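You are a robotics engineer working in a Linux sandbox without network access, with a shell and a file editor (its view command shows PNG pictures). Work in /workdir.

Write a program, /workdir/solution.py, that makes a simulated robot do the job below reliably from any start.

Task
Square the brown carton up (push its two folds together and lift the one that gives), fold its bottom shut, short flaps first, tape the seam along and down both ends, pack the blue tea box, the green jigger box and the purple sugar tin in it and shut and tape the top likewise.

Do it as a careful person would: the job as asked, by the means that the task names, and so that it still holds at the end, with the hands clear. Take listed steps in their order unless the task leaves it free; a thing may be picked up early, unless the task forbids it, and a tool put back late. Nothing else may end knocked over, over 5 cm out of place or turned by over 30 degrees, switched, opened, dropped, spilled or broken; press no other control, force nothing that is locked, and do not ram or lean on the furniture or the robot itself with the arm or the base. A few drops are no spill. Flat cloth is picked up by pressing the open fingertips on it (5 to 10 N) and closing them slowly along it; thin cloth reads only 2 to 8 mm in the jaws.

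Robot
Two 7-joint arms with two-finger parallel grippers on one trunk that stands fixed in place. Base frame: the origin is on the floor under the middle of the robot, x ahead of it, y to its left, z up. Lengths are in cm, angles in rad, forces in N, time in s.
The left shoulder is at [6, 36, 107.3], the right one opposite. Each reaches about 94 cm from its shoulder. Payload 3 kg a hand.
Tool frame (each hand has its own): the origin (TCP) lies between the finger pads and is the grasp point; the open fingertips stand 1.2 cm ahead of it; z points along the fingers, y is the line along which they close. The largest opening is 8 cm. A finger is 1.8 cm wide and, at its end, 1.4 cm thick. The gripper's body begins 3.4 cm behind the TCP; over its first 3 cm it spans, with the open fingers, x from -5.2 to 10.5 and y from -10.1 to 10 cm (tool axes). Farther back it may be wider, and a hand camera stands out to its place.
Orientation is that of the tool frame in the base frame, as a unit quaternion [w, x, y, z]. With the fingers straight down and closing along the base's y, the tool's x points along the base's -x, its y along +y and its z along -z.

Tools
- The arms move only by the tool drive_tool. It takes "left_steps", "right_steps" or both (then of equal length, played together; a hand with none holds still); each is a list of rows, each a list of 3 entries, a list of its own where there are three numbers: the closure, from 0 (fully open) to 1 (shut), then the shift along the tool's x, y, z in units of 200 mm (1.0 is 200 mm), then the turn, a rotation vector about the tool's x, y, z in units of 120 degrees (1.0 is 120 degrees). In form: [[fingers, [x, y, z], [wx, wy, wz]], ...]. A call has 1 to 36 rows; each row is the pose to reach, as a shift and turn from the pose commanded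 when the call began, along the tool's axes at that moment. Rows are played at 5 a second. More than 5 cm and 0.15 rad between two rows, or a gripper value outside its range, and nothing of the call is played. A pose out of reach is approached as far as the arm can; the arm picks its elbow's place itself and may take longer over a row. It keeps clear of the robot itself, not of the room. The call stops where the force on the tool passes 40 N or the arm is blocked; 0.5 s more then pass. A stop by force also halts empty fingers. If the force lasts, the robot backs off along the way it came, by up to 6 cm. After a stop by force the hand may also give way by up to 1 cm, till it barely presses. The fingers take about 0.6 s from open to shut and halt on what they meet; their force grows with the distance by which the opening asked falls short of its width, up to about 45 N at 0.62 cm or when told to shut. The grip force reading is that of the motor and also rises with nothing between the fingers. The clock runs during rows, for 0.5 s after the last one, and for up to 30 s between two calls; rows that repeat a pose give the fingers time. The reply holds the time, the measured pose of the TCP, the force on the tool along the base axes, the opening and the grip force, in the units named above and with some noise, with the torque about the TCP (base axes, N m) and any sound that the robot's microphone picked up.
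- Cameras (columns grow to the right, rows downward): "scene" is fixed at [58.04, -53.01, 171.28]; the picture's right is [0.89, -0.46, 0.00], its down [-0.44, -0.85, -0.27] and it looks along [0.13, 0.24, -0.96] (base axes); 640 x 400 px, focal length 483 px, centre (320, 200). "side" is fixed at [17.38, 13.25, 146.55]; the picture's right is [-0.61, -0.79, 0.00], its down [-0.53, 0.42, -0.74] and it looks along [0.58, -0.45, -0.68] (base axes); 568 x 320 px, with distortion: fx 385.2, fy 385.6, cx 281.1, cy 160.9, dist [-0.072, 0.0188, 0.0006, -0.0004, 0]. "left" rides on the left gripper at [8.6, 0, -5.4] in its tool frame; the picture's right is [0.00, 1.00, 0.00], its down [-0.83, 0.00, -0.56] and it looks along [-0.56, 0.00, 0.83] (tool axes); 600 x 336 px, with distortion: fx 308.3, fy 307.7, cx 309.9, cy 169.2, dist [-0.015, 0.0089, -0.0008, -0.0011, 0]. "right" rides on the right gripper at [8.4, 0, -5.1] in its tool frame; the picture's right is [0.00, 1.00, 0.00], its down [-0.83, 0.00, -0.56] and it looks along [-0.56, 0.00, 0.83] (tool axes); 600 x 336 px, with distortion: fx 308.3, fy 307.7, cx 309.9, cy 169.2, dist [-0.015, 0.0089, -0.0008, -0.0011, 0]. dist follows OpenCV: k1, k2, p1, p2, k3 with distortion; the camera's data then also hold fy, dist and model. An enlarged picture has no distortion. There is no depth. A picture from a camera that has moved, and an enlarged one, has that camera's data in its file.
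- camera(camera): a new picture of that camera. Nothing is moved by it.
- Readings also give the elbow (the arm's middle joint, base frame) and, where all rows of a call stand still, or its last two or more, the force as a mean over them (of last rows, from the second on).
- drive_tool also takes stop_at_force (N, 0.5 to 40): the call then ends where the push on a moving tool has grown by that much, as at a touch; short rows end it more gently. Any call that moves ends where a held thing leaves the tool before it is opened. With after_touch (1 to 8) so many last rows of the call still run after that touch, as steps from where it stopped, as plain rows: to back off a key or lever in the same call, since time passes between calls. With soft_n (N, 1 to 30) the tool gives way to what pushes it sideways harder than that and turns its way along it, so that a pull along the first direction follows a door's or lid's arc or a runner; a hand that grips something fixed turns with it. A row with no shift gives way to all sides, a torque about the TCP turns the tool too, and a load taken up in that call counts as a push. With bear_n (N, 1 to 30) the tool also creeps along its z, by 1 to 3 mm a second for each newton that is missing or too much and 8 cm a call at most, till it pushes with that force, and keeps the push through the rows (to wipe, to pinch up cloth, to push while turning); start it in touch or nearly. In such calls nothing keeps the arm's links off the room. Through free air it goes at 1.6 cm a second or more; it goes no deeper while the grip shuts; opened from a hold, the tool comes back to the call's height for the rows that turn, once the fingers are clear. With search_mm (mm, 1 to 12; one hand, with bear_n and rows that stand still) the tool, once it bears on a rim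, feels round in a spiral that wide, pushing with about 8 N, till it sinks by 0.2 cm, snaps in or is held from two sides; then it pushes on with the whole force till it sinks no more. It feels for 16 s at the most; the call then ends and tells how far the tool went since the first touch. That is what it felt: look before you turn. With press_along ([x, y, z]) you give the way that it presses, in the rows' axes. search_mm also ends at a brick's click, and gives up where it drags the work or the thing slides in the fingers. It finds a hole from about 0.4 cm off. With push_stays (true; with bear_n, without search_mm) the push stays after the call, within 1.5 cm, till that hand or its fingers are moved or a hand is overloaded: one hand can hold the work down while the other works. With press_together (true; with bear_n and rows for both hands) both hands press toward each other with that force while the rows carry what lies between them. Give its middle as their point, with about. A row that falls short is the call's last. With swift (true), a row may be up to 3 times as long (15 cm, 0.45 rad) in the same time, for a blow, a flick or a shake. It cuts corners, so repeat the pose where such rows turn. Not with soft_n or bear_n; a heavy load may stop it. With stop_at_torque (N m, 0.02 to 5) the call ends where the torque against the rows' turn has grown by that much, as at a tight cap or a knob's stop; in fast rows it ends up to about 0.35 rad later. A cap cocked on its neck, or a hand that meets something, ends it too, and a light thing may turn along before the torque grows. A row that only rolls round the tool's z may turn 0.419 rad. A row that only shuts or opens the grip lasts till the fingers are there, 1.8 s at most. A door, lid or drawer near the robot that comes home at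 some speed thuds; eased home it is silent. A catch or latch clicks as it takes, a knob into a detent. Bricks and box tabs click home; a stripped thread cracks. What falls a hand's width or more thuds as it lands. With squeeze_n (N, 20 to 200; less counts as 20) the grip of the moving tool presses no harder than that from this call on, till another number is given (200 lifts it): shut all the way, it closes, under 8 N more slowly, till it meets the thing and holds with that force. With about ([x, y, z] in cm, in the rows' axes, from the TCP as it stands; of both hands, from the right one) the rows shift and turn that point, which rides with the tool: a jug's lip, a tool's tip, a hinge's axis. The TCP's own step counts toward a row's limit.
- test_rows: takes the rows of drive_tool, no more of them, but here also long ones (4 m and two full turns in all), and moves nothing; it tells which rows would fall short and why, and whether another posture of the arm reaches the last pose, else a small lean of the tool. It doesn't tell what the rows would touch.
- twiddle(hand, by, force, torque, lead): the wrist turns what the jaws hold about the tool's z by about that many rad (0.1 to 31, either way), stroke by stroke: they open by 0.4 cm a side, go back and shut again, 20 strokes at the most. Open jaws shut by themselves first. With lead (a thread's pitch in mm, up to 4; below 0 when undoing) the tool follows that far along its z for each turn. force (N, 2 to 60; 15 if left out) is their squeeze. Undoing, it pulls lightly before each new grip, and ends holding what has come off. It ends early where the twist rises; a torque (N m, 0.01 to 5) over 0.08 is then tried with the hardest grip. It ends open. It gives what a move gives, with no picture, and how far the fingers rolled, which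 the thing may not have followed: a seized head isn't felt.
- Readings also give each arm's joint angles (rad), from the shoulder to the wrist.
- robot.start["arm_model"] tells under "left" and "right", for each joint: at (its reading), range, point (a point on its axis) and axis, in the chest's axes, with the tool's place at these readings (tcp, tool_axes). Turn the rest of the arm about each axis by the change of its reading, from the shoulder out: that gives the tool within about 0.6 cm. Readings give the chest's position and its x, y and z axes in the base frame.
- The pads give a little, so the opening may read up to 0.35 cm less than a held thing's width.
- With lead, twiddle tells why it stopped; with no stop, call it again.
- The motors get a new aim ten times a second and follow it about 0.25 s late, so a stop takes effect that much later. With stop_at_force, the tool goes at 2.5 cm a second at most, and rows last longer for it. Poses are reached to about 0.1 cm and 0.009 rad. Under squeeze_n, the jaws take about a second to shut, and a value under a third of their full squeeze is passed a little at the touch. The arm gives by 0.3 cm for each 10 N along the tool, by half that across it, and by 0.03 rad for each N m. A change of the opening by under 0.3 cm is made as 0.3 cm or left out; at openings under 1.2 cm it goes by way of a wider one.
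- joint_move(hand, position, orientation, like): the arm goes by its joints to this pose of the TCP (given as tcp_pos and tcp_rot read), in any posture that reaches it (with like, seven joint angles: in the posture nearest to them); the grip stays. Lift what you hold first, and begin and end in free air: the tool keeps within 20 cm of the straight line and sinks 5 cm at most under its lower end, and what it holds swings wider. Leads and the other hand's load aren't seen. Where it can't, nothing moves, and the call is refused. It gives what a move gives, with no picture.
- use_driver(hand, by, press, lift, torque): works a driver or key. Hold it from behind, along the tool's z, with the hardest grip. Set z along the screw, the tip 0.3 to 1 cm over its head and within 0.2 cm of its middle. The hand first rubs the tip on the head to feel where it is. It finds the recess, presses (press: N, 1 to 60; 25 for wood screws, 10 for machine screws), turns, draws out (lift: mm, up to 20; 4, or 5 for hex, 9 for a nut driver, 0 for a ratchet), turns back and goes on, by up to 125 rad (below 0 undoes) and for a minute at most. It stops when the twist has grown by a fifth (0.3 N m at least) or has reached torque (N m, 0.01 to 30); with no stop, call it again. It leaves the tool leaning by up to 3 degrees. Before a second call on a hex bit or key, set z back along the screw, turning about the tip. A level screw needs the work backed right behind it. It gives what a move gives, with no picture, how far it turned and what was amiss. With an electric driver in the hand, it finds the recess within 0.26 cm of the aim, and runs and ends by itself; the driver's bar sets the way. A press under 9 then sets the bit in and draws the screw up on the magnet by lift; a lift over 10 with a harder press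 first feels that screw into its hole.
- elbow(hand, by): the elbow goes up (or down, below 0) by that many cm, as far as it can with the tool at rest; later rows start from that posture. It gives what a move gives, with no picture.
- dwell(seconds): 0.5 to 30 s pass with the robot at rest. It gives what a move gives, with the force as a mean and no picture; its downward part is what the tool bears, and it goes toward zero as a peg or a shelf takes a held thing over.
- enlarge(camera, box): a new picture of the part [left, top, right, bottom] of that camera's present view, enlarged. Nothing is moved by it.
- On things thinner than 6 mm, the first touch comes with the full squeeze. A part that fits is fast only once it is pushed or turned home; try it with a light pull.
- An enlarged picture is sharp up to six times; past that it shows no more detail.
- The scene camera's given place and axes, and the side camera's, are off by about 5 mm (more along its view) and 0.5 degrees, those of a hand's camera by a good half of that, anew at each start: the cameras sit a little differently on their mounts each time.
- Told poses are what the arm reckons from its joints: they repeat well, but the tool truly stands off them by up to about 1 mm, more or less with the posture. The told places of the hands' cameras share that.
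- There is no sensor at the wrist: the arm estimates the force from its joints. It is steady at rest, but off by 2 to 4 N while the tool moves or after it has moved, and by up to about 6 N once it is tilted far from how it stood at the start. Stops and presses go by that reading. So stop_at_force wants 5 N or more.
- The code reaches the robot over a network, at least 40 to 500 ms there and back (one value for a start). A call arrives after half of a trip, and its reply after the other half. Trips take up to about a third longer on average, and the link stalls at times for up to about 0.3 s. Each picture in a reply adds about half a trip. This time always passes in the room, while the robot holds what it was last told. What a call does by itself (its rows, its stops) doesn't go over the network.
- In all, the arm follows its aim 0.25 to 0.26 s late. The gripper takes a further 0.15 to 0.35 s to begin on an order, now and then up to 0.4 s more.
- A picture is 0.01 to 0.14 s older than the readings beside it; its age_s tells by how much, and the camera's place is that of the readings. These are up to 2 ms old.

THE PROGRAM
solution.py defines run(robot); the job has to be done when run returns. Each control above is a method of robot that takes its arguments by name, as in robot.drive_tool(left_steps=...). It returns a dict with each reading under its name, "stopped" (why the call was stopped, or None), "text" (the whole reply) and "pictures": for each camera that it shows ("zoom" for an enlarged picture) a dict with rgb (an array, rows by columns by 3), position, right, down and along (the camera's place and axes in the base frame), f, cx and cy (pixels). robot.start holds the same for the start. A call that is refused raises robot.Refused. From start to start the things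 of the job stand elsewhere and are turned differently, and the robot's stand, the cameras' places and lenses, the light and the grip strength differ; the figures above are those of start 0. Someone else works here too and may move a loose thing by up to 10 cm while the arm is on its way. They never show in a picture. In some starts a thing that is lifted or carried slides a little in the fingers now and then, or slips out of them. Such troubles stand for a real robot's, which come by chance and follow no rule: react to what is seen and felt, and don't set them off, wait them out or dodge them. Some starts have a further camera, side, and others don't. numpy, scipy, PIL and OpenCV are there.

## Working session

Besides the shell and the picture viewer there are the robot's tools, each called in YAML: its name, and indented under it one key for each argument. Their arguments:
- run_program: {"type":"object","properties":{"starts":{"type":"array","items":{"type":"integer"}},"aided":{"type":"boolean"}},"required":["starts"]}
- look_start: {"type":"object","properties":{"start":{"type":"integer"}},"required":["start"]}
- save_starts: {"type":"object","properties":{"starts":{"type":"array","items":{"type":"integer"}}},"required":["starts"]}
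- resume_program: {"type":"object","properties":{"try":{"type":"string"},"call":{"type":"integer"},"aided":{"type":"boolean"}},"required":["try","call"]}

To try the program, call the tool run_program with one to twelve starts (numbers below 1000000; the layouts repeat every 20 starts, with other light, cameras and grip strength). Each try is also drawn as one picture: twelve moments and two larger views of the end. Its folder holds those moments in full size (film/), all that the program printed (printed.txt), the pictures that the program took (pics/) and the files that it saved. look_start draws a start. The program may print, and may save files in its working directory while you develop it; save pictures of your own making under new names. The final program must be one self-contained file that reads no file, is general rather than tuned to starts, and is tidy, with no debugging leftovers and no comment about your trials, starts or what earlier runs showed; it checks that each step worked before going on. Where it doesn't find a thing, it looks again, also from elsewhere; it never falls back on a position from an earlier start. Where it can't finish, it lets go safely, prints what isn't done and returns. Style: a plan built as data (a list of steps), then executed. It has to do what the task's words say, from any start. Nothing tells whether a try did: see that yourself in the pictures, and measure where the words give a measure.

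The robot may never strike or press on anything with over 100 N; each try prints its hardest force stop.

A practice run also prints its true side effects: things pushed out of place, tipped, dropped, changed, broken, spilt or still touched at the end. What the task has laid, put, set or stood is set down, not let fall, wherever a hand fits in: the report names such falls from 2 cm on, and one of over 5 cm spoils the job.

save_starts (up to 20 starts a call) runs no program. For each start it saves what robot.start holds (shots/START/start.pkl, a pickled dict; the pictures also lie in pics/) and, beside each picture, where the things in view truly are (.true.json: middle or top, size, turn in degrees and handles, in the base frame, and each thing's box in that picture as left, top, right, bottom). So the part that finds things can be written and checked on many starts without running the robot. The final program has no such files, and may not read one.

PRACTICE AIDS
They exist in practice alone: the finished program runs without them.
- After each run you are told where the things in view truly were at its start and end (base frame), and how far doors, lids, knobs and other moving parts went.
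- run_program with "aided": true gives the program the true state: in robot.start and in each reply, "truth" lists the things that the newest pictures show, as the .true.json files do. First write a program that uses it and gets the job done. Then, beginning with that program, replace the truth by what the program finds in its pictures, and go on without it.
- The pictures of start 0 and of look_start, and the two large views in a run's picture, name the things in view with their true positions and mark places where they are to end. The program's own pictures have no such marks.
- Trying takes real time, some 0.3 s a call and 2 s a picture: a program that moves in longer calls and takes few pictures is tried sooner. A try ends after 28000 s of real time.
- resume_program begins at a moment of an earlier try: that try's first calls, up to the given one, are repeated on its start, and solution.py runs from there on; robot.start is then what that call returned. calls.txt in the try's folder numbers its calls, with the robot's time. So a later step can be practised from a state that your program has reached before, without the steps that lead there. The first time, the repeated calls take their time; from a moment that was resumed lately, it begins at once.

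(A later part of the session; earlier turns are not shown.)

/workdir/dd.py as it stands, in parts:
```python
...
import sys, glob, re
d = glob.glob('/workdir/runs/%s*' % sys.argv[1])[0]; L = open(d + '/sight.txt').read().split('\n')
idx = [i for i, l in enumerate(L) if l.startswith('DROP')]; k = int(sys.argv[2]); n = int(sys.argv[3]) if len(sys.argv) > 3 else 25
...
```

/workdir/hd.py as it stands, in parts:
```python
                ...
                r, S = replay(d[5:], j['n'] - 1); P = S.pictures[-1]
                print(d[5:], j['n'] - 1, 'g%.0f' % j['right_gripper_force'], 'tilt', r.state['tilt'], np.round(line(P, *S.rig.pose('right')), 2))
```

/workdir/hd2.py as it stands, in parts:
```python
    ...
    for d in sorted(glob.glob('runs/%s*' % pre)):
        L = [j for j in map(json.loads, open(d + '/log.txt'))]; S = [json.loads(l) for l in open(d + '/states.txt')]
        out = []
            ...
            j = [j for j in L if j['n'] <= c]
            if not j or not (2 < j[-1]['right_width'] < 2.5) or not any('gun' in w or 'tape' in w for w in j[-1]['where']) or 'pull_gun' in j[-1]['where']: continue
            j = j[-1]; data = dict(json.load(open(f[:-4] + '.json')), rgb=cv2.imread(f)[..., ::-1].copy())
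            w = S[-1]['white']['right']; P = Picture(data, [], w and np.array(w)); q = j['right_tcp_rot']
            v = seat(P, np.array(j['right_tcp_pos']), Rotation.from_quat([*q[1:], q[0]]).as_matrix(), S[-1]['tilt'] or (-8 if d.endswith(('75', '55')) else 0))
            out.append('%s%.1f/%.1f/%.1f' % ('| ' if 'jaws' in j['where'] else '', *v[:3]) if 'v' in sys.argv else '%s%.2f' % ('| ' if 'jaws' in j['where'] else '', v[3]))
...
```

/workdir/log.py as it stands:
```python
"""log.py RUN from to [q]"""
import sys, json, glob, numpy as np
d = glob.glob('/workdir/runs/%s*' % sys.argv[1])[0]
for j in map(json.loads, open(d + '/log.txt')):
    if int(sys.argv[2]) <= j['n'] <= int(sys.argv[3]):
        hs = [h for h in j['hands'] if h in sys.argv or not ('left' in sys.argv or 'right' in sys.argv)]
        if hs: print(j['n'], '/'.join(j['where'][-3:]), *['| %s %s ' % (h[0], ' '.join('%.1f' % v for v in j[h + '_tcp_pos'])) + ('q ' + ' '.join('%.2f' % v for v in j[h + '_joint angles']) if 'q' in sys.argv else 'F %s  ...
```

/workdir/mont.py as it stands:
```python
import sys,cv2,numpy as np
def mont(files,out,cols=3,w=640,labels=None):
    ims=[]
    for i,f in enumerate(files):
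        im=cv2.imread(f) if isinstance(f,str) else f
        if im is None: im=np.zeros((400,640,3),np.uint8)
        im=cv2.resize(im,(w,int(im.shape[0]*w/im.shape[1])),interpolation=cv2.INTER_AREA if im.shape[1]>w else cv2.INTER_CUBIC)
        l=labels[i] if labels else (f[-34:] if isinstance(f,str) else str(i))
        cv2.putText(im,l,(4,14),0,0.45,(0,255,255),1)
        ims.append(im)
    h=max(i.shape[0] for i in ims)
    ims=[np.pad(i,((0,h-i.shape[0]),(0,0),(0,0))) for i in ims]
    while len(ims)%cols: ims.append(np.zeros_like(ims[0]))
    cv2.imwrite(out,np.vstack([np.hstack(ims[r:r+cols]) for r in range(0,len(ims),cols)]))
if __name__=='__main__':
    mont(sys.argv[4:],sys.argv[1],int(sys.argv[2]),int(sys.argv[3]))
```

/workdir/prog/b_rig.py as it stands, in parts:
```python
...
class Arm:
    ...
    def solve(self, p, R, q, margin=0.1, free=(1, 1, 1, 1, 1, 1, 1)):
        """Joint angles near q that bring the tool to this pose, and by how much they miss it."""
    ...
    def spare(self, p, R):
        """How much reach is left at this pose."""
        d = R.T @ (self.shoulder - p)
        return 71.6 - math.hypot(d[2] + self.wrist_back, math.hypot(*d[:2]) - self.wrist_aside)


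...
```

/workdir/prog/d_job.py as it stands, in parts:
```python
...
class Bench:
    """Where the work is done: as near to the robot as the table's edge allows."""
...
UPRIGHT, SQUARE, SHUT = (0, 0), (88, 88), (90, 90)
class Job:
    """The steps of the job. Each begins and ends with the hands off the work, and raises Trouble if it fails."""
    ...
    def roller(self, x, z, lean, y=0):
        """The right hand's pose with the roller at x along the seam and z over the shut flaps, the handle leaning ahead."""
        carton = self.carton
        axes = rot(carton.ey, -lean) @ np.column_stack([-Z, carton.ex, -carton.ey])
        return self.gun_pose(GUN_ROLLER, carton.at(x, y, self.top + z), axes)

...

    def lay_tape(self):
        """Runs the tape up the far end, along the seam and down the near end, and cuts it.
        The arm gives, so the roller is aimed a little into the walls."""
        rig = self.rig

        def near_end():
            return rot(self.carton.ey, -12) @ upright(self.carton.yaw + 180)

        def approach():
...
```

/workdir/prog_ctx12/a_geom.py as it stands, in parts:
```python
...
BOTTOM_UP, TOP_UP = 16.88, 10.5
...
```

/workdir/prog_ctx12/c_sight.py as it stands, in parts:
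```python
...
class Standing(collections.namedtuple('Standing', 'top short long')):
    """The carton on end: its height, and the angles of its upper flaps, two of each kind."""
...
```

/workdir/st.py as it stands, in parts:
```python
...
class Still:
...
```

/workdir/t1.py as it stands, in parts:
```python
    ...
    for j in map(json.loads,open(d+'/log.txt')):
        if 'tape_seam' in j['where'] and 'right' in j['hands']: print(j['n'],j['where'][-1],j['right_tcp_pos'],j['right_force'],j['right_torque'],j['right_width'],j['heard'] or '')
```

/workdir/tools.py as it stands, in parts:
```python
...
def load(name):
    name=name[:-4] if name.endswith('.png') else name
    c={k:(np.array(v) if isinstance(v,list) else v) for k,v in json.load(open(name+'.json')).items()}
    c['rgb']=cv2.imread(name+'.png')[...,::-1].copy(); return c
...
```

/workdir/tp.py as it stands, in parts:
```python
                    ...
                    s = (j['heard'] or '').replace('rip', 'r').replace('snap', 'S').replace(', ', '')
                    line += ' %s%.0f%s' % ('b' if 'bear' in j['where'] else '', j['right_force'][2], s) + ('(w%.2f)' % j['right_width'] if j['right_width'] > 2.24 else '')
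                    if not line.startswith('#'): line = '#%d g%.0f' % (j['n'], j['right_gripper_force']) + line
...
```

```bash
cd /workdir && for s in 60 65 78 61 64 67; do echo == $s; sed -n '/^[0-9]* tape the/,/put the tape gun/p' runs/078_start$s/sight.txt | grep -E "carton|seat" | cut -c1-110; done
```

```text
== 60
  #266 seat [-0.43 -1.55]
  #273 carton  (66.48, -8.97, -20.5 deg) [0.97 0.84] err +0.0 -0.0 -0 reck +0.0 +0.0 -1 bbf=51 btf=1 bw=93 fbf
  #282 carton  (66.50, -9.11, -20.2 deg) [0.96 0.77] err +0.0 -0.2 -0 reck +0.0 -0.0 -0 bbf=90 btf=1 bw=93 fbf
  #284 seat [-1.13 -3.04]
  #306 seat [-0.64 -2.63]
  #317 carton  (66.51, -9.07, -20.6 deg) [0.89 0.97] err -0.1 -0.1 -1 reck -0.1 -0.2 -0 bbf=90 fbf=90 lbf=90 l
  #615 seat [-0.54 -1.54]
  #622 carton  (66.14, -9.06, -19.1 deg) [0.91 0.84] err -0.9 -0.1 +1 reck -1.0 -0.2 +1 bbf=90 btf=38 bw=93 ft
  #631 carton  (66.20, -9.05, -19.2 deg) [0.93 0.74] err -0.8 +0.0 -0 reck -0.8 +0.0 -0 btf=90 bw=93 ftf=90 lt
  #633 seat [-0.42 -3.11]
  #654 seat [-0.25 -2.68]
  #665 carton  (66.29, -9.10, -19.4 deg) [0.88 0.96] err -0.8 -0.0 -0 reck -0.9 +0.0 -0  0.2s
== 65
  #234 seat [ 0.79 -0.  ]
  #240 carton  (66.82, -8.96, -20.4 deg) [0.96 0.84] err +0.0 -0.0 -0 reck -0.0 -0.0 -0 bbf=53 btf=1 bw=93 fbf
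  #249 carton  (66.85, -8.98, -19.9 deg) [0.95 0.77] err +0.2 -0.0 +0 reck +0.1 -0.0 -0 bbf=90 bw=93 fbf=90 ft
  #251 seat [-0.65 -1.46]
  #257 seat [-0.27 -1.46]
  #279 seat [ 0.32 -0.23]
  #285 carton  (66.83, -8.96, -19.9 deg) [0.96 0.84] err +0.2 -0.0 +0 reck +0.2 -0.0 +0 bbf=53 btf=1 bw=93 fbf
  #294 carton  (66.83, -8.97, -19.5 deg) [0.95 0.77] err +0.2 +0.1 +1 reck +0.3 +0.1 +0 bbf=90 bw=93 fbf=90 ft
  #296 seat [-0.  -1.8]
  #317 seat [ 0.26 -1.38]
  #328 carton  (66.87, -8.94, -19.7 deg) [0.97 1.00] err +0.2 +0.1 +0 reck +0.1 +0.1 +1 bbf=90 fbf=90 lbf=91 l
  #566 seat [ 0.02 -0.  ]
  #572 carton  (66.94, -9.57, -20.3 deg) [0.93 0.83] err -0.6 +0.1 +1 reck -0.7 -0.0 +1 bbf=90 btf=39 bw=93 ft
  #581 carton  (67.01, -9.48, -19.6 deg) [0.96 0.75] err -0.3 +0.1 +0 reck -0.3 +0.1 -0 btf=90 bw=93 ftf=90 lt
  #583 seat [-0.24 -1.63]
  #604 seat [ 0.19 -1.17]
  #615 carton  (67.03, -9.43, -19.6 deg) [0.95 0.99] err -0.4 +0.2 +0 reck -0.4 +0.1 +0  0.2s
== 78
  #250 seat [ 0.26 -0.85]
  #256 carton  (66.47, -9.20, -20.6 deg) [0.98 0.85] err -0.0 -0.3 -1 reck +0.0 -0.2 -0 bbf=52 btf=1 bw=93 fbf
  #265 carton  (66.27, -9.41, -21.7 deg) [0.99 0.78] err -0.1 -0.4 -2 reck +0.1 -0.2 -1 bbf=90 bw=93 fbf=90 ft
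  #267 seat [-0.13 -2.65]
  #286 seat [-0.28 -2.28]
  #297 carton  (66.36, -9.51, -21.6 deg) [0.90 0.69] err -0.1 -0.5 -2 reck -0.2 -0.4 -2 fbf=90 lbf=90 lw=87 1.
  #548 seat [ 0.1  -0.92]
  #554 carton  (66.39, -9.35, -18.1 deg) [0.95 0.81] err -0.5 -0.1 +2 reck -0.5 -0.1 +3 btf=39 bw=93 ftf=39 lb
  #563 carton  (65.94, -9.34, -22.1 deg) [0.96 0.76] err -0.8 +0.0 -3 reck -0.4 +0.0 +1 btf=90 bw=93 ftf=90 lt
  #565 seat [-0.04 -2.6 ]
  #584 seat [-0.15 -2.17]
  #596 carton  (66.28, -9.88, -20.2 deg) [0.82 0.84] err -0.7 -0.5 -1 reck -1.0 +0.0 -3  1.0s
== 61
  #237 seat [-0.64 -1.24]
  #243 carton  (66.60, -9.10, -20.9 deg) [0.95 0.84] err -0.1 +0.1 +0 reck -0.1 +0.0 +0 bbf=53 btf=1 bw=93 fbf
  #252 carton  (66.62, -9.16, -21.6 deg) [0.96 0.75] err -0.1 +0.0 -1 reck -0.1 +0.1 +0 bbf=90 btf=0 bw=93 fbf
  #254 seat [-1.3 -2.8]
  #275 seat [-1.27 -2.54]
  #286 carton  (66.71, -9.08, -21.8 deg) [0.96 0.98] err -0.1 -0.1 -2 reck -0.2 -0.1 -2 fbf=90 lbf=91 lw=87 0.
  #533 seat [-0.88 -1.28]
  #539 carton  (65.78, -9.35, -20.9 deg) [0.93 0.81] err -0.5 +0.2 +0 reck -0.6 -0.1 +0 bbf=90 btf=38 bw=93 ft
  #548 carton  (65.80, -9.31, -21.1 deg) [0.95 0.75] err -0.4 +0.3 -0 reck -0.4 +0.2 +0 btf=90 bw=93 ftf=90 lt
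  #550 seat [-0.92 -2.63]
  #571 seat [-1.01 -2.3 ]
  #582 carton  (65.81, -9.27, -21.0 deg) [0.95 0.97] err -0.5 +0.3 +0 reck -0.5 +0.3 -0 ftf=90 0.2s
== 64
  #213 seat [ 0.48 -0.  ]
  #219 carton  (66.72, -8.96, -20.7 deg) [0.92 0.85] err +0.1 -0.0 -1 reck +0.0 -0.0 -1 bbf=50 btf=1 bw=93 fbf
  #228 carton  (66.93, -9.10, -19.7 deg) [0.92 0.76] err +0.3 -0.1 +0 reck +0.1 +0.1 -1 bbf=90 btf=0 bw=93 fbf
  #230 seat [-0.1  -2.17]
  #250 seat [ 0.08 -1.96]
  #261 carton  (67.33, -8.84, -19.3 deg) [0.96 0.97] err +0.1 -0.0 -2 reck -0.3 -0.3 -3 fbf=90 lbf=90 lw=87 0.
  #498 seat [ 0.3  -0.37]
  #505 carton  (66.37, -9.32, -21.6 deg) [0.87 0.84] err -0.2 +0.1 -1 reck -0.3 +0.0 -1 bbf=90 btf=39 bw=93 ft
  #515 carton  (66.56, -9.28, -21.2 deg) [0.92 0.74] err -0.0 +0.1 -0 reck -0.2 +0.1 -1 btf=90 bw=93 ftf=90 lt
  #517 seat [-0.1 -2. ]
  #538 seat [ 0.05 -1.75]
  #550 carton  (66.58, -9.22, -21.3 deg) [0.95 0.96] err -0.2 +0.1 -0 reck -0.2 -0.0 -0  0.1s
== 67
  #224 seat [-1.01 -1.51]
  #230 carton  (66.54, -9.42, -21.4 deg) [0.94 0.86] err +0.2 -0.2 -1 reck +0.1 -0.1 -1 bbf=52 btf=1 bw=93 fbf
  #238 carton  (66.58, -9.57, -22.5 deg) [0.97 0.77] err +0.2 -0.3 -2 reck +0.2 -0.2 -1 bbf=90 btf=1 bw=93 fbf
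  #240 seat [-1.62 -2.96]
  #261 seat [-1.5  -2.75]
  #272 carton  (66.72, -9.57, -22.0 deg) [0.87 0.95] err +0.2 -0.3 -2 reck +0.1 -0.3 -2 fbf=90 lbf=91 lw=87 0.
  #518 seat [-0.98 -1.48]
  #524 carton  (66.14, -9.97, -21.0 deg) [0.89 0.84] err -0.5 -0.1 -0 reck -0.5 -0.1 +0 btf=39 bw=93 ftf=39 lb
  #532 carton  (66.16, -10.01, -21.8 deg) [0.93 0.76] err -0.3 -0.1 -2 reck -0.3 -0.0 -1 btf=90 bw=93 ftf=90 l
  #534 seat [-1.33 -3.1 ]
  #555 seat [-1.26 -2.89]
  #566 carton  (66.27, -10.00, -21.6 deg) [0.86 0.93] err -0.3 -0.1 -2 reck -0.4 -0.1 -2  0.9s
```

```bash
cd /workdir && cat > tr.py <<'E'
"""tr.py RUNDIR...: roller pose, force, torque of each call in lay_tape"""
import sys, glob, json, numpy as np
from scipy.spatial.transform import Rotation
for pre in sys.argv[1:]:
  for d in sorted(glob.glob('runs/%s*'%pre)):
    f0=None
    for j in map(json.loads,open(d+'/log.txt')):
        if 'lay_tape' not in j['where']: f0=None; continue
        if 'right' not in j['hands']: continue
        w,x,y,z=j['right_tcp_rot']; R=Rotation.from_quat([x,y,z,w]).as_matrix(); p=np.array(j['right_tcp_pos'])
        ey=R[:,2]*[1,1,0]; ey/=np.linalg.norm(ey); ex=np.cross(ey,[0,0,1])
        f,t=np.array(j['right_force']),np.array(j['right_torque'])
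        if f0 is None: f0,t0=f,t; print(d[5:],'grip',j['right_gripper_force']); o=p-18.35*R[:,0]-3.15*R[:,1]
        r=p-18.35*R[:,0]-3.15*R[:,1]-o
        s=(j['heard'] or '').replace('rip','r').replace('snap','S').replace(', ','')
        print(' ',j['n'],j['where'][-1][:5].ljust(5),'x %5.1f z %4.1f lean %2.0f'%(r@ex+13.5,r[2]-4.3,np.degrees(np.arcsin(-R[:,0]@ex))),'F %4.1f %4.1f %4.1f'%((f-f0)@ex,(f-f0)@ey,(f-f0)[2]),'T %5.2f %5.2f %5.2f'%((t-t0)@ex,(t-t0)@ey,(t-t0)[2]),'w%.2f g%.0f'%(j['right_width'],j['right_gripper_force']),s)
E
python3 tr.py 078_start65 078_start78 078_start60 078_start64 | grep -v bear
```

```text
078_start65 grip 22.2
  250 roll  x  13.5 z -4.3 lean  5 F  0.0  0.0  0.0 T  0.00  0.00  0.00 w2.20 g22 
078_start65 grip 21.8
  295 roll  x  13.5 z -4.3 lean  5 F  0.0  0.0  0.0 T  0.00  0.00  0.00 w2.20 g22 
  297 roll  x   8.3 z  2.7 lean  5 F  0.3  0.5 -0.7 T -0.07  0.23  0.26 w2.20 g22 
  298 roll  x   8.3 z  2.4 lean  5 F  0.7 -0.1 20.3 T -0.18  0.50  0.22 w2.20 g22 r
  300 roll  x   6.2 z  2.4 lean  5 F  0.9  0.0 13.2 T  0.17  0.05  0.16 w2.20 g22 r
  303 roll  x  -4.6 z  1.4 lean 38 F  0.2  1.2  4.6 T -0.17 -0.55  0.05 w2.33 g22 rrr
  304 roll  x  -8.0 z  1.3 lean 45 F  0.2 -0.5  4.5 T -0.28 -0.26  0.01 w2.31 g22 rr
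  311 roll  x  -9.6 z -2.8 lean 55 F -1.4  0.8  0.2 T -0.17  0.95  0.26 w2.41 g22 r
  312 roll  x  -9.5 z -4.7 lean 54 F -2.9  1.9  0.8 T -0.11  0.88  0.16 w2.42 g22 
  313 roll  x -21.0 z -4.6 lean 35 F -0.4  1.8 -1.6 T  0.13  0.24 -0.05 w2.42 g22 S
  316 roll  x -13.7 z  6.0 lean  5 F -0.5  1.8 -1.6 T  0.06  0.01 -0.05 w2.20 g22 
078_start65 grip 20.9
  582 roll  x  13.5 z -4.3 lean  5 F  0.0  0.0  0.0 T  0.00  0.00  0.00 w2.20 g21 
  584 roll  x   8.2 z  2.6 lean  5 F -0.9  0.3  0.2 T -0.24 -0.00 -0.02 w2.20 g22 r
  585 roll  x   8.3 z  2.3 lean  5 F  0.2 -1.8 23.4 T -0.45  0.16  0.07 w2.20 g22 Sr
  588 roll  x   6.2 z  2.3 lean  6 F  2.9  0.5 13.1 T -0.01  0.04  0.24 w2.20 g22 r
  591 roll  x  -4.5 z  1.5 lean 39 F  1.7 -0.6  6.6 T -0.03 -0.65  0.02 w2.29 g22 rrrr
  592 roll  x  -7.8 z  1.5 lean 46 F  2.2 -0.1  5.5 T  0.01 -0.46  0.33 w2.27 g22 rr
  598 roll  x  -9.6 z -2.7 lean 55 F -1.4 -0.7  1.6 T -0.41  0.61  0.06 w2.43 g22 rr
  599 roll  x  -9.6 z -4.7 lean 55 F -3.4 -0.6  1.7 T -0.27  0.55 -0.03 w2.44 g22 
  600 roll  x -21.0 z -4.6 lean 35 F  0.7 -0.5  1.0 T -0.24  0.17  0.06 w2.44 g22 S
  603 roll  x -13.9 z  5.8 lean  6 F -0.5 -0.4 -0.5 T -0.12 -0.01 -0.06 w2.20 g22 
078_start78 grip 22.6
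  266 roll  x  13.5 z -4.3 lean  5 F  0.0  0.0  0.0 T  0.00  0.00  0.00 w2.20 g23 
  268 roll  x   8.3 z  2.6 lean  5 F  3.4  0.2 -2.0 T  0.16  0.02  0.05 w2.20 g22 r
  269 roll  x   8.3 z  1.5 lean  5 F  2.5  0.4  6.9 T -0.11  0.14  0.09 w2.20 g22 Sr
  270 roll  x   6.1 z  1.5 lean  5 F  4.9  0.1  8.3 T -0.16 -0.03  0.23 w2.20 g22 r
  273 roll  x  -4.5 z  1.2 lean 39 F  3.3 -1.3  7.4 T -0.02 -0.67  0.25 w2.24 g22 rrrrrr
  274 roll  x  -7.9 z  1.2 lean 45 F  3.5 -1.4  5.5 T -0.07 -0.18  0.22 w2.24 g22 r
  280 roll  x  -9.6 z -3.1 lean 54 F -3.2 -0.5  0.7 T -0.12  0.60 -0.26 w2.32 g22 r
  281 roll  x  -9.6 z -5.0 lean 54 F -2.0  0.1  1.7 T -0.24  0.60  0.08 w2.32 g22 
  282 roll  x -20.9 z -4.8 lean 35 F  0.2 -2.0  0.0 T -0.15  0.20  0.00 w2.32 g22 S
  285 roll  x -13.7 z  6.1 lean  5 F  0.4 -0.6 -1.8 T  0.12 -0.03 -0.15 w2.20 g22 
078_start78 grip 22.1
  564 roll  x  13.5 z -4.3 lean  5 F  0.0  0.0  0.0 T  0.00  0.00  0.00 w2.20 g22 
  566 roll  x   8.4 z  2.6 lean  5 F -0.1 -2.5 -0.6 T -0.16 -0.12 -0.14 w2.20 g22 rr
  567 roll  x   8.3 z  1.7 lean  5 F -1.6 -2.8 11.0 T -0.27  0.01 -0.36 w2.20 g22 Sr
  568 roll  x   6.1 z  1.7 lean  5 F  1.9 -1.8 10.2 T -0.16 -0.21  0.02 w2.20 g22 r
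  571 roll  x  -4.4 z  1.3 lean 39 F  1.3 -3.4  6.2 T  0.03 -0.76 -0.01 w2.28 g23 rrrrr
  572 roll  x  -7.8 z  1.2 lean 46 F  2.4 -2.1  4.0 T -0.05 -0.64 -0.10 w2.28 g22 rr
  578 roll  x  -9.6 z -3.1 lean 54 F -2.7 -0.6  2.5 T -0.16  0.35 -0.01 w2.32 g21 r
  579 roll  x  -9.6 z -5.0 lean 54 F -3.3 -0.5  0.3 T -0.12  0.44 -0.17 w2.32 g22 
  580 roll  x -21.0 z -4.8 lean 35 F  0.5 -0.5 -2.4 T  0.18  0.21 -0.26 w2.32 g22 S
  583 roll  x -13.8 z  6.0 lean  5 F -3.0 -2.4 -1.5 T  0.10 -0.13 -0.72 w2.20 g22 
078_start60 grip 23.2
  283 roll  x  13.5 z -4.3 lean  5 F  0.0  0.0  0.0 T  0.00  0.00  0.00 w2.20 g23 
  285 roll  x   8.4 z  2.6 lean  5 F -0.8  0.2 -0.7 T  0.18 -0.04 -0.24 w2.20 g23 rr
  286 roll  x   8.3 z  1.3 lean  5 F -1.9  0.7  0.9 T -0.07 -0.09 -0.19 w2.20 g23 
  289 roll  x   6.2 z  1.1 lean  5 F  1.6  1.5 11.1 T  0.19 -0.00 -0.06 w2.20 g24 r
  292 roll  x  -4.3 z  0.7 lean 39 F  0.0  1.6  6.8 T  0.07 -0.69 -0.20 w2.27 g23 rrrrr
  293 roll  x  -7.8 z  0.6 lean 45 F  0.2  0.4  5.6 T  0.11 -0.45 -0.01 w2.27 g23 r
  300 roll  x  -9.6 z -3.8 lean 54 F -3.9 -0.2  1.3 T -0.15  0.57 -0.16 w2.29 g23 r
  301 roll  x  -9.6 z -5.6 lean 54 F -3.5  0.9  0.9 T -0.03  0.48 -0.10 w2.29 g23 
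  302 roll  x -21.0 z -5.4 lean 35 F -1.1 -0.7 -2.1 T  0.31  0.15 -0.20 w2.29 g23 S
  305 roll  x -13.9 z  6.0 lean  5 F -1.2  0.6 -1.1 T  0.09 -0.08 -0.22 w2.21 g23 
078_start60 grip 23.4
  632 roll  x  13.5 z -4.3 lean  5 F  0.0  0.0  0.0 T  0.00  0.00  0.00 w2.20 g23 
  634 roll  x   8.4 z  2.7 lean  5 F -0.4  0.5 -0.8 T  0.06 -0.09  0.03 w2.20 g23 rr
  635 roll  x   8.3 z  1.4 lean  5 F  0.1 -0.8  0.3 T -0.08  0.04  0.15 w2.20 g23 
  638 roll  x   6.1 z  1.1 lean  5 F  2.1 -1.4  9.0 T -0.03 -0.13  0.25 w2.20 g23 r
  641 roll  x  -4.3 z  0.7 lean 39 F  2.2 -1.4  8.8 T -0.04 -0.81  0.17 w2.26 g22 rrrrr
  642 roll  x  -7.6 z  0.7 lean 46 F  0.3  0.3  5.8 T  0.03 -0.58  0.11 w2.27 g23 r
  648 roll  x  -9.6 z -3.7 lean 54 F -1.9 -1.4  0.2 T  0.07  0.44  0.25 w2.31 g23 rr
  649 roll  x  -9.5 z -5.6 lean 55 F -3.1  0.8 -0.7 T  0.12  0.39  0.16 w2.31 g23 r
  650 roll  x -20.9 z -5.5 lean 35 F  0.0 -0.7 -1.0 T  0.04  0.11  0.05 w2.31 g23 S
  653 roll  x -14.0 z  6.1 lean  5 F -0.3 -1.2 -1.8 T  0.11  0.03 -0.01 w2.20 g23 
078_start64 grip 39.8
  229 roll  x  13.5 z -4.3 lean  5 F  0.0  0.0  0.0 T  0.00  0.00  0.00 w2.20 g40 
  231 roll  x   8.4 z  2.6 lean  5 F -0.8 -0.9  0.1 T -0.04 -0.04  0.16 w2.20 g40 rr
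  232 roll  x   8.4 z  1.6 lean  5 F -0.9 -2.1  7.5 T -0.25  0.01 -0.06 w2.20 g40 r
  233 roll  x   6.2 z  1.6 lean  5 F -0.2 -1.6 11.0 T  0.03 -0.02 -0.09 w2.20 g40 r
  236 roll  x  -4.2 z  1.5 lean 39 F -1.3 -0.0  9.5 T -0.01 -0.99 -0.22 w2.18 g40 rrrrr
  237 roll  x  -7.5 z  1.5 lean 46 F -1.8 -1.6  8.3 T  0.17 -0.88 -0.16 w2.18 g39 r
  244 roll  x  -9.9 z -3.4 lean 53 F -7.8 -0.7 -0.3 T -0.01  0.95 -0.05 w2.26 g40 rrr
  245 roll  x  -9.9 z -5.3 lean 53 F -9.5 -1.3  1.4 T -0.27  0.97 -0.22 w2.26 g40 
  246 roll  x -20.8 z -4.9 lean 35 F -0.4 -1.9  0.7 T  0.02 -0.05  0.09 w2.22 g40 S
  249 roll  x -13.8 z  5.9 lean  5 F -0.8  1.1  0.0 T  0.01 -0.25  0.05 w2.21 g40 
078_start64 grip 40.2
  516 roll  x  13.5 z -4.3 lean  5 F  0.0  0.0  0.0 T  0.00  0.00  0.00 w2.20 g40 
  518 roll  x   8.3 z  2.7 lean  5 F -2.5  2.1  0.5 T  0.06  0.10 -0.18 w2.20 g40 rr
  519 roll  x   8.4 z  1.9 lean  5 F -1.4  0.8 15.0 T -0.01  0.02 -0.17 w2.20 g40 r
  520 roll  x   6.3 z  1.9 lean  5 F  1.9  1.9 13.7 T  0.17 -0.22 -0.01 w2.20 g40 r
  523 roll  x  -4.1 z  1.6 lean 40 F  0.5  1.6  9.4 T -0.07 -1.17  0.07 w2.22 g40 rrrrr
  524 roll  x  -7.5 z  1.6 lean 46 F -0.3  3.0  8.0 T  0.18 -1.20  0.05 w2.22 g40 r
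  532 roll  x -10.0 z -3.4 lean 53 F -8.2  1.0  1.9 T -0.12  0.87 -0.17 w2.34 g40 rrr
  533 roll  x -10.0 z -5.3 lean 53 F -9.2  1.5  3.1 T -0.24  0.93 -0.25 w2.34 g40 Sr
  534 roll  x -20.9 z -4.9 lean 35 F -0.3  1.2  0.2 T -0.01 -0.06 -0.24 w2.22 g40 S
  537 roll  x -13.7 z  6.1 lean  5 F -1.0  0.0 -0.4 T -0.00 -0.05 -0.15 w2.21 g40 
```

```bash
cd /workdir && cat exp.py; cat dry.py | head -120; cat ends.py; python3 - <<'E'
import pickle
s=pickle.load(open('/workdir/shots/0/start.pkl','rb'))
print(s['arm_model']['right']['range'])
E
python3 log.py 078_start65 295 316 q right
```

```text
"""exp.py FILE: solution.py = program + z_dev helpers + FILE's run()"""
import sys, subprocess
subprocess.run(['./build'] + sys.argv[2:])
open('solution.py', 'a').write('\n\n' + open(sys.argv[1]).read())
"""kinematic dry run: python3 dry.py starts..."""
import sys, pickle, copy, time
import lay
G = {}
for n in ('a_geom', 'b_rig', 'c_sight', 'd_job'): exec(compile(open('/workdir/prog/%s.py' % n).read(), n, 'exec'), G)
globals().update({k: v for k, v in G.items() if not k.startswith('__')})
SOFT = ("do not shut", 'fingers', 'press on', 'between', 'tape', 'does not go')
def soft_need(c, msg):
    if not c and ('reach' in msg or 'side plate' in msg or not any(w in msg for w in SOFT)): raise Trouble(msg)
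G['need'] = soft_need
BOXES = [((-3.2, 3.2), (-10, 10), (-9.5, -3.4)), ((6.7, 10.5), (-2.1, 2.1), (-7.5, -3.4)), ((-6.5, -3.2), (-2.1, 2.1), (-9, -4.5)), ((-4.5, 4.5), (-4.5, 4.5), (-25, -9.5))]
PTS = np.array([(x, y, z) for bx, by, bz in BOXES for x in np.linspace(*bx, 3) for y in np.linspace(*by, 5) for z in np.linspace(*bz, 4)])
def boxdist(P):
    return min(np.linalg.norm(np.maximum(np.abs(P - np.mean(b, 1)) - np.diff(b, axis=1)[:, 0] / 2, 0), axis=1).min() for b in BOXES)
class Fake:
    class Refused(Exception): pass
    def __init__(s, k):
        s.start = pickle.load(open('/workdir/shots/%d/start.pkl' % k, 'rb')); s.r = dict(s.start); s.r['stopped'] = None
        chest = np.array(s.start['chest position']); s.arm = {h: Arm(s.start['arm_model'][h], chest) for h in HANDS}
        s.q = {h: np.array(s.start[h + '_joint angles']) for h in HANDS}; s.cmd = {}
        for h in HANDS:
            w, x, y, z = s.start[h + '_tcp_rot']; s.cmd[h] = (np.array(s.start[h + '_tcp_pos']), Rotation.from_quat([x, y, z, w]).as_matrix())
        s.reset(); s.calls = s.rows = 0
    def reset(s): s.worst = (0,); s.gap = (99,); s.wr = (99,); s.low = (99,); s.margin = (9,); s.spare = (99,)
    def dwell(s, seconds): return s.r
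    def elbow(s, hand, by):
        A = s.arm[hand]; q = s.q[hand]; p, R = s.cmd[hand]; z0 = A.forward(q)[2][3][2]; s.calls += 1
        for _ in range(80):
            now, _, P, ax = A.forward(q); n = np.linalg.svd(np.vstack([np.cross(ax, now - P).T / 30, ax.T]))[2][-1]
            c = [A.solve(p, R, q + d * .04 * n, .03) for d in (1, -1)]; c = [(A.forward(k)[2][3][2] * np.sign(by), k) for k, m in c if m < .1]
            if not c: break
            z, k = max(c, key=lambda a: a[0])
            if z < P[3][2] * np.sign(by) + .005 or abs(P[3][2] - z0) > abs(by): break
            q = k
        s.q[hand] = q; s.r[hand + '_joint angles'] = q.tolist(); s.r[hand + '_elbow'] = A.forward(q)[2][3].tolist(); return s.r
    def drive_tool(s, **kw):
        s.calls += 1; base = dict(s.cmd); hs = [h for h in HANDS if h + '_steps' in kw]
        line = [f.f_lineno for f in frames() if f.f_code.co_filename == 'd_job'][0]
        for i in range(len(kw[hs[0] + '_steps'])):
            s.rows += 1
            for h in hs:
                g, d, w = kw[h + '_steps'][i]; p0, R0 = base[h]
                p, R = p0 + R0 @ np.array(d) * 20, R0 @ spin(np.array(w) * math.radians(120)); s.cmd[h] = (p, R); A = s.arm[h]
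                s.q[h], m = A.solve(p, R, s.q[h], .03)
                if opt.get('rows') == str(i_step[0]): print('       ', h, np.round(p, 1), np.round(s.q[h], 2), round(m, 1), line)
                s.worst = max(s.worst, (round(float(m), 2), h, line, np.round(s.q[h], 2).tolist())); s.spare = min(s.spare, (round(float(A.spare(p, R)), 1), h, line))
                mg = np.minimum(s.q[h] - A.low, A.high - s.q[h]); s.margin = min(s.margin, (round(float(mg.min()), 2), h, 'q%d' % (mg.argmin() + 1), line))
                s.low = min(s.low, (round(float((p + PTS @ R.T)[:, 2].min()) - 74, 1), h, line))
                x, y, z, w = Rotation.from_matrix(R).as_quat()
                s.r.update({h + '_tcp_pos': p.tolist(), h + '_tcp_rot': [w, x, y, z], h + '_joint angles': s.q[h].tolist(), h + '_width': 8 * (1 - g), h + '_elbow': A.forward(s.q[h])[2][3].tolist()})
            (pl, Rl), (pr, Rr) = s.cmd['left'], s.cmd['right']
            s.wr = min(s.wr, (round(float(np.linalg.norm(pl - 21 * Rl[:, 2] - pr + 21 * Rr[:, 2])), 1), line))
            if np.linalg.norm(pl - pr) < 45: s.gap = min(s.gap, (round(float(boxdist((pl + PTS @ Rl.T - pr) @ Rr)), 1), line))
        return s.r
def frames():
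    f = sys._getframe()
    while f: yield f; f = f.f_back
class FakeSight(Sight):
    def look(s, *a): return []
    def item(s, P, name, near=None):
        if near: return near
        t = T[name]; return Place(*t['centre'][:2], 0 if name == TIN else t['yaw'])
    def gun(s, P, near=None): return NOW[0] or near or Gun(Place(*GUNS[k % 20], 10))
    def flat(s, P, near=None): return near or Place(*T['brown carton']['centre'][:2], T['brown carton']['yaw'])
    def table_edge(s, P): return float(opt.get('edge', EDGE.get(k, 52.5)))
    def carton(s, P, form, near): return near
    def prefers(s, *a): return 1
    def taped(s, *a): return 1
    def handle_depth(s): return 0.
    def inside(s, P, name, c): return 99 * (name in getattr(s, 'packed', ()))
GUNS = [(75,-70),(75,-65),(80,-70),(75,-60),(75,-65),(75,-60),(80,-60),(75,-65),(75,-65),(75,-70),(75,-65),(75,-60),(75,-60),(80,-60),(75,-70),(85,-60),(80,-60),(75,-60),(75,-60),(75,-60)]
EDGE = {2: 57, 6: 57.5, 13: 57.75, 15: 62.5, 16: 57.25}
G['Sight'] = FakeSight; Job.check_hold = lambda s: None; Job.holds_gun = lambda s: s.rig.closure['right'] == 1 and s.held is None
Job.squeeze = lambda s, free: 33 if s.rig.aim['right'][0][2] < 76 else 0
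Rig.bear = lambda s, hands, *a, **k: dict.fromkeys(hands, 0.)
take0, set0 = Job.take, Job.set_down
def take(s, name, *a, **k):
    g = take0(s, name, *a, **k); 't' in sys.argv and print('     take', name, s.items[name], g.hand, 'turn', g.turn, 'skew', g.skew, 'pitch', g.pitch, 'roll', g.roll, 'back', g.back, end=' '); return g
def set_down(s): n = s.held.name; set0(s); 't' in sys.argv and print('->', s.items[n])
Job.take, Job.set_down = take, set_down
low0 = Job.lower_in
def lower_in(s, g, along): low0(s, g, along); s.sight.packed = getattr(s.sight, 'packed', ()) + (g.name,)
Job.lower_in = lower_in
i_step = [0]; NOW = [None]
opt = dict(a.split('=') for a in sys.argv[1:] if '=' in a)
if 'top' in opt:
    init0 = Bench.__init__
    def init(s, edge):
        init0(s, edge); v = [float(a) for a in opt['top'].split(',')]; s.packing = Place(s.packing.c[0], v[1] if len(v) > 1 else s.packing.c[1], v[0])
    Bench.__init__ = init
if 'gun' in sys.argv:
    k = 0; n = bad = 0
    t0, s0 = Job.topple_gun, Job.swing_gun
    def topple(s): t0(s); g = s.gun; NOW[0] = Gun(Place(*(g.middle - g.axes[:, 2] * 7)[:2], g.place.yaw))
    def swing(s): s0(s); NOW[0] = Gun(Place(max(72, s.bench.edge + 12), -56, -60))
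    p0 = Job.pull_gun
    d0 = Rig.drag; BY = [0]
    def drag(s, hand, p, f, *by): BY[0] = by[-1]; d0(s, hand, p, f, *by)
    Rig.drag = drag
    def pull(s): p0(s); g = s.gun; NOW[0] = Gun(Place(*(g.middle + BY[0])[:2], g.place.yaw), g.lie)
    Job.topple_gun, Job.swing_gun, Job.pull_gun = topple, swing, pull
    for lie, (x, y), yaw in itertools.product(LIES[:4] + LIES[-1:], ((64, -40), (72, -52), (64, -64), (82, -40), (73, -26), (94, -28), (90, -55), (92, -10)), range(-170, 180, 60)):
        r = Fake(0); job = Job(r); job.bench = Bench(float(opt.get('edge', 52))); job.carton = job.bench.taping; job.form = Standing(BOTTOM_UP, SQUARE, SHUT); job.gun_home = Gun(Place(75, -65, 10)); job.clear_hands(); r.reset(); NOW[0] = Gun(Place(max(x, job.bench.edge + 6), y, yaw), lie); n += 1
        try: job.find_gun(); job.move_carton('taping'); job.take_gun(); e = ''
        except Trouble as t: import traceback; e = '%s %s' % (t, [f.name for f in traceback.extract_tb(t.__traceback__)][3:6])
        if e or r.worst[0] > .3: bad += 1; print(lie[:2], x, y, yaw, e, r.worst if r.worst[0] > .3 else '')
    print(bad, 'of', n)
for k in [int(a) for a in sys.argv[1:] if a.isdigit()]:
    T = lay.truth(k); r = Fake(k); job = Job(r); print('START', k)
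    for i, (words, action, *args) in enumerate(PLAN[:int(opt.get('last', 99)) + 1]):
        r.reset(); t = time.time(); i_step[0] = i
        if i == 2 and 'skip' in opt: pass
        try: action(job, *args)
        except Trouble as e: print('  TROUBLE', i, words, e); break
        F = lambda t: ' '.join(str(v)[:5] if isinstance(v, str) else str(v) for v in t)
        out = [('miss', r.worst, r.worst[0] > .15), ('gap', r.gap, r.gap[0] < .8), ('wrists', r.wr, r.wr[0] < 21.5), ('low', r.low, r.low[0] < .7 and i != 2), ('margin', r.margin, r.margin[0] < .1), ('spare', r.spare, r.spare[0] < .3)]
        out = ['%s %s' % (n, F(t)) for n, t, bad in out if bad or 'v' in sys.argv]
        if out: print('  %d %s:' % (i, words[:16]), ' | '.join(out))
        if r.worst[0] > 2: break
    print('  calls', r.calls, 'rows', r.rows)
"""ends.py RUN x y yaw : the two end walls seen square on"""
from tools import *
def ends(run,x,y,yaw,top=10.5):
    fs=sorted(glob.glob('/workdir/runs/%s*/pics/*zoom*.png'%run))[-2:]
    ex=np.array([math.cos(math.radians(yaw)),math.sin(math.radians(yaw)),0]); ey=np.cross(Z,ex); c=np.array([x,y,74.])
    return [ortho(load(f),c+s*9.85*ex,s*ey,Z,(-8,8),(-1,top+1.5),s=26,grid=1,gain=2.2 if s<0 else 1.5) for f,s in zip(fs,(-1,1))]
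if __name__=='__main__':
    a=sys.argv[1:]; ims=[]
    for i in range(0,len(a),4): ims+=ends(a[i],*map(float,a[i+1:i+4]))
    cv2.imwrite('v/m.png',np.hstack(ims))
[[-2.86234, 2.86234], [-1.72788, 1.72788], [-2.86234, 2.86234], [0.10472, 3.03687], [-2.86234, 2.86234], [-0.57596, 3.12414], [-3.64774, 2.07694]]
295 tape_seam/lay_tape/roll | r 80.8 -13.9 105.0 q -0.22 0.71 0.41 1.54 1.64 1.08 0.78  
297 tape_seam/lay_tape/roll | r 75.9 -12.2 112.0 q -0.26 0.47 0.46 1.74 1.71 1.06 0.80  
298 tape_seam/lay_tape/roll | r 75.9 -12.2 111.7 q -0.26 0.48 0.46 1.74 1.71 1.07 0.79 rip 
299 tape_seam/lay_tape/bear | r 75.9 -12.2 111.7 q -0.26 0.48 0.46 1.74 1.71 1.07 0.79  
300 tape_seam/lay_tape/roll | r 73.8 -11.4 111.7 q -0.27 0.42 0.47 1.82 1.75 1.07 0.74 rip 
303 tape_seam/lay_tape/roll | r 53.8 -4.5 108.5 q -0.21 -0.04 0.57 2.45 2.14 1.15 -0.07 rip, rip, rip 
304 tape_seam/lay_tape/roll | r 48.9 -2.8 107.3 q -0.17 -0.14 0.60 2.58 2.25 1.17 -0.22 rip, rip 
311 tape_seam/lay_tape/roll | r 45.1 -1.4 101.1 q -0.18 -0.02 0.68 2.65 2.34 1.22 -0.59 rip 
312 tape_seam/lay_tape/roll | r 45.2 -1.5 99.2 q -0.18 0.06 0.67 2.64 2.33 1.22 -0.66  
313 tape_seam/lay_tape/roll | r 39.2 0.6 103.0 q -0.04 -0.23 0.71 2.78 2.52 1.21 -0.19 snap 
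316 tape_seam/lay_tape/roll | r 54.9 -4.9 115.3 q -0.15 -0.15 0.48 2.40 2.09 1.12 0.68  
```

```bash
cd /workdir && python3 log.py 078_start65 272 296 | cut -c1-140; python3 - <<'E'
import json
for j in map(json.loads,open('runs/078_start65/states.txt')):
    if 5<j['step']<10 or j['step']>17: print(j['step'],j['call'],j['carton'],j['home'],j['form'],j['tilt'],j['edge'])
E
cat > ik1.py <<'E'
from st import *
r=Still(0); job=Job(r); A=job.rig.arm['right']
for edge in (52.5,62.5):
  for top in (BOTTOM_UP,TOP_UP):
    for tilt in (0,-12):
      job.bench=Bench(edge); job.carton=job.bench.taping; job.form=Standing(top,SQUARE,SHUT); job.gun_tilt=tilt
      q=np.array([-0.22,0.71,0.41,1.54,1.64,1.08,0.78]); out=''
      for st in [(13,-4.3,5),(8,1.3,5),(0,1.3,25),(-8,1,45),(-12,1,55),(-11,-2,70),(-11,-2,85),(-11,-2,100),(-10,-5,100),(-16,-5,80),(-21,-5,50)]:
        p,R=job.roller(*st)
        for _ in range(3): q,m=A.solve(p,R,q,.03)
        if st[2]>=55: out+=' | %d: %.1f q4 %.2f q5 %.2f q7 %.2f'%(st[2],m,q[3],q[4],q[6])
      print(edge,top,tilt,out)
      print('    far',[(l,round(A.spare(*job.roller(10,-4.3,l)),1)) for l in (5,-10,-25,-40,-60)])
E
python3 ik1.py
```

```text
276 tape_seam/take_gun/grip_handle | r 71.5 -67.1 81.4 F -1 2 -0 w5.60  
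277 take_gun/grip_handle/descend | r 71.4 -67.0 76.8 F -0 1 1 w5.60  
278 take_gun/grip_handle/jaws | r 71.4 -67.0 76.8 F -0 2 1 w2.20  
280 tape_seam/take_gun | r 67.8 -45.9 114.6 F 1 1 -3 w2.20  
281 to/approach/travel | l 60.5 -6.8 100.9 F 0 1 0 w6.44  
286 lay_tape/hold_down/travel | l 60.5 -6.9 100.8 F 0 1 0 w8.00  
287 tape_seam/lay_tape/hold_down | l 60.5 -6.9 98.8 F -1 2 2 w8.00  
288 tape_seam/lay_tape/hold_down | l 60.5 -6.9 92.9 F 1 1 8 w3.35  
289 tape_seam/lay_tape/hold_down | l 60.5 -6.8 92.2 F -0 1 12 w3.22  
290 lay_tape/hold_down/bear | l 60.5 -6.8 92.2 F -2 3 17 w3.22  
295 tape_seam/lay_tape/roll | r 80.8 -13.9 105.0 F 0 -1 -2 w2.20  
6 199 [66.67687679191046, -9.018540625271843, -20.11486699684665] None Standing(top=16.88, short=(88, 88), long=(0, 0)) 0 52.75
7 218 [66.77785528161372, -8.962884087531355, -20.464866996846652] None Standing(top=16.88, short=(88, 88), long=(53, 53)) 0 52.75
8 332 [66.87434259320236, -8.944605189784808, -19.66486699684665] [74.67052050444546, -64.83325650077624, 10.25] Standing(top=16.88, short=(88, 88), long=(90, 90)) 0 52.75
9 336 [66.87434259320236, -8.944605189784808, -19.66486699684665] [74.67052050444546, -64.83325650077624, 10.25] Standing(top=16.88, short=(88, 88), long=(90, 90)) 0 52.75
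18 550 [66.7791089800699, -9.689811911999225, -20.35916004652538] [74.67052050444546, -64.83325650077624, 10.25] Standing(top=10.5, short=(88, 88), long=(39, 39)) 0 52.75
19 550 [66.7791089800699, -9.689811911999225, -20.35916004652538] [74.67052050444546, -64.83325650077624, 10.25] Standing(top=10.5, short=(88, 88), long=(39, 39)) 0 52.75
20 619 [67.02654563447284, -9.429614237888844, -19.60169321910068] [74.67052050444546, -64.83325650077624, 10.25] Standing(top=10.5, short=(88, 88), long=(90, 90)) 0 52.75
21 623 [67.02654563447284, -9.429614237888844, -19.60169321910068] [74.67052050444546, -64.83325650077624, 10.25] Standing(top=10.5, short=(88, 88), long=(90, 90)) 0 52.75
52.5 16.88 0  | 55: 0.0 q4 2.71 q5 2.44 q7 -0.47 | 70: 0.0 q4 2.72 q5 2.47 q7 -0.99 | 85: 0.0 q4 2.72 q5 2.47 q7 -1.44 | 100: 0.0 q4 2.67 q5 2.41 q7 -1.86 | 100: 0.0 q4 2.61 q5 2.35 q7 -1.92 | 80: 0.0 q4 2.77 q5 2.56 q7 -1.47
    far [(5, 15.2), (-10, 10.9), (-25, 6.8), (-40, 3.2), (-60, -0.6)]
52.5 16.88 -12  | 55: 0.0 q4 2.70 q5 2.64 q7 -0.48 | 70: 0.0 q4 2.75 q5 2.79 q7 -1.03 | 85: 0.0 q4 2.76 q5 2.81 q7 -1.51 | 100: 0.0 q4 2.72 q5 2.70 q7 -1.96 | 100: 0.0 q4 2.66 q5 2.62 q7 -2.01 | 80: 0.0 q4 2.80 q5 2.83 q7 -1.70
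    far [(5, 15.3), (-10, 10.2), (-25, 5.4), (-40, 1.1), (-60, -3.5)]
52.5 10.5 0  | 55: 0.0 q4 2.69 q5 2.42 q7 -0.70 | 70: 0.0 q4 2.66 q5 2.40 q7 -1.21 | 85: 0.0 q4 2.64 q5 2.39 q7 -1.61 | 100: 0.0 q4 2.57 q5 2.35 q7 -1.97 | 100: 0.0 q4 2.50 q5 2.30 q7 -1.99 | 80: 0.0 q4 2.68 q5 2.45 q7 -1.65
    far [(5, 14.7), (-10, 10.3), (-25, 6.1), (-40, 2.2), (-60, -2.0)]
52.5 10.5 -12  | 55: 0.0 q4 2.70 q5 2.68 q7 -0.71 | 70: 0.0 q4 2.71 q5 2.74 q7 -1.26 | 85: 0.0 q4 2.70 q5 2.71 q7 -1.68 | 100: 0.0 q4 2.63 q5 2.62 q7 -2.03 | 100: 0.0 q4 2.56 q5 2.57 q7 -2.05 | 80: 0.0 q4 2.73 q5 2.78 q7 -1.70
    far [(5, 15.1), (-10, 10.0), (-25, 4.9), (-40, 0.4), (-60, -4.7)]
62.5 16.88 0  | 55: 0.0 q4 2.52 q5 2.39 q7 -0.54 | 70: 0.0 q4 2.53 q5 2.42 q7 -1.02 | 85: 0.0 q4 2.53 q5 2.44 q7 -1.42 | 100: 0.0 q4 2.50 q5 2.41 q7 -1.79 | 100: 0.0 q4 2.44 q5 2.36 q7 -1.84 | 80: 0.0 q4 2.59 q5 2.52 q7 -1.44
    far [(5, 9.8), (-10, 5.6), (-25, 1.6), (-40, -1.9), (-60, -5.7)]
62.5 16.88 -12  | 55: 0.0 q4 2.50 q5 2.60 q7 -0.58 | 70: 0.0 q4 2.56 q5 2.73 q7 -1.10 | 85: 0.0 q4 2.58 q5 2.77 q7 -1.52 | 100: 0.0 q4 2.55 q5 2.71 q7 -1.89 | 100: 0.0 q4 2.50 q5 2.65 q7 -1.92 | 80: 0.0 q4 2.63 q5 2.83 q7 -1.59
    far [(5, 9.9), (-10, 5.0), (-25, 0.2), (-40, -4.0), (-60, -8.5)]
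62.5 10.5 0  | 55: 0.0 q4 2.50 q5 2.38 q7 -0.73 | 70: 0.0 q4 2.48 q5 2.38 q7 -1.19 | 85: 0.0 q4 2.46 q5 2.38 q7 -1.56 | 100: 0.0 q4 2.41 q5 2.36 q7 -1.89 | 100: 0.0 q4 2.34 q5 2.32 q7 -1.91 | 80: 0.0 q4 2.51 q5 2.45 q7 -1.58
    far [(5, 9.3), (-10, 5.1), (-25, 0.9), (-40, -2.9), (-60, -6.9)]
62.5 10.5 -12  | 55: 0.0 q4 2.51 q5 2.64 q7 -0.77 | 70: 0.0 q4 2.53 q5 2.70 q7 -1.26 | 85: 0.0 q4 2.53 q5 2.71 q7 -1.63 | 100: 0.0 q4 2.47 q5 2.65 q7 -1.95 | 100: 0.0 q4 2.40 q5 2.61 q7 -1.97 | 80: 0.0 q4 2.57 q5 2.78 q7 -1.64
    far [(5, 9.7), (-10, 4.7), (-25, -0.2), (-40, -4.7), (-60, -9.6)]
```

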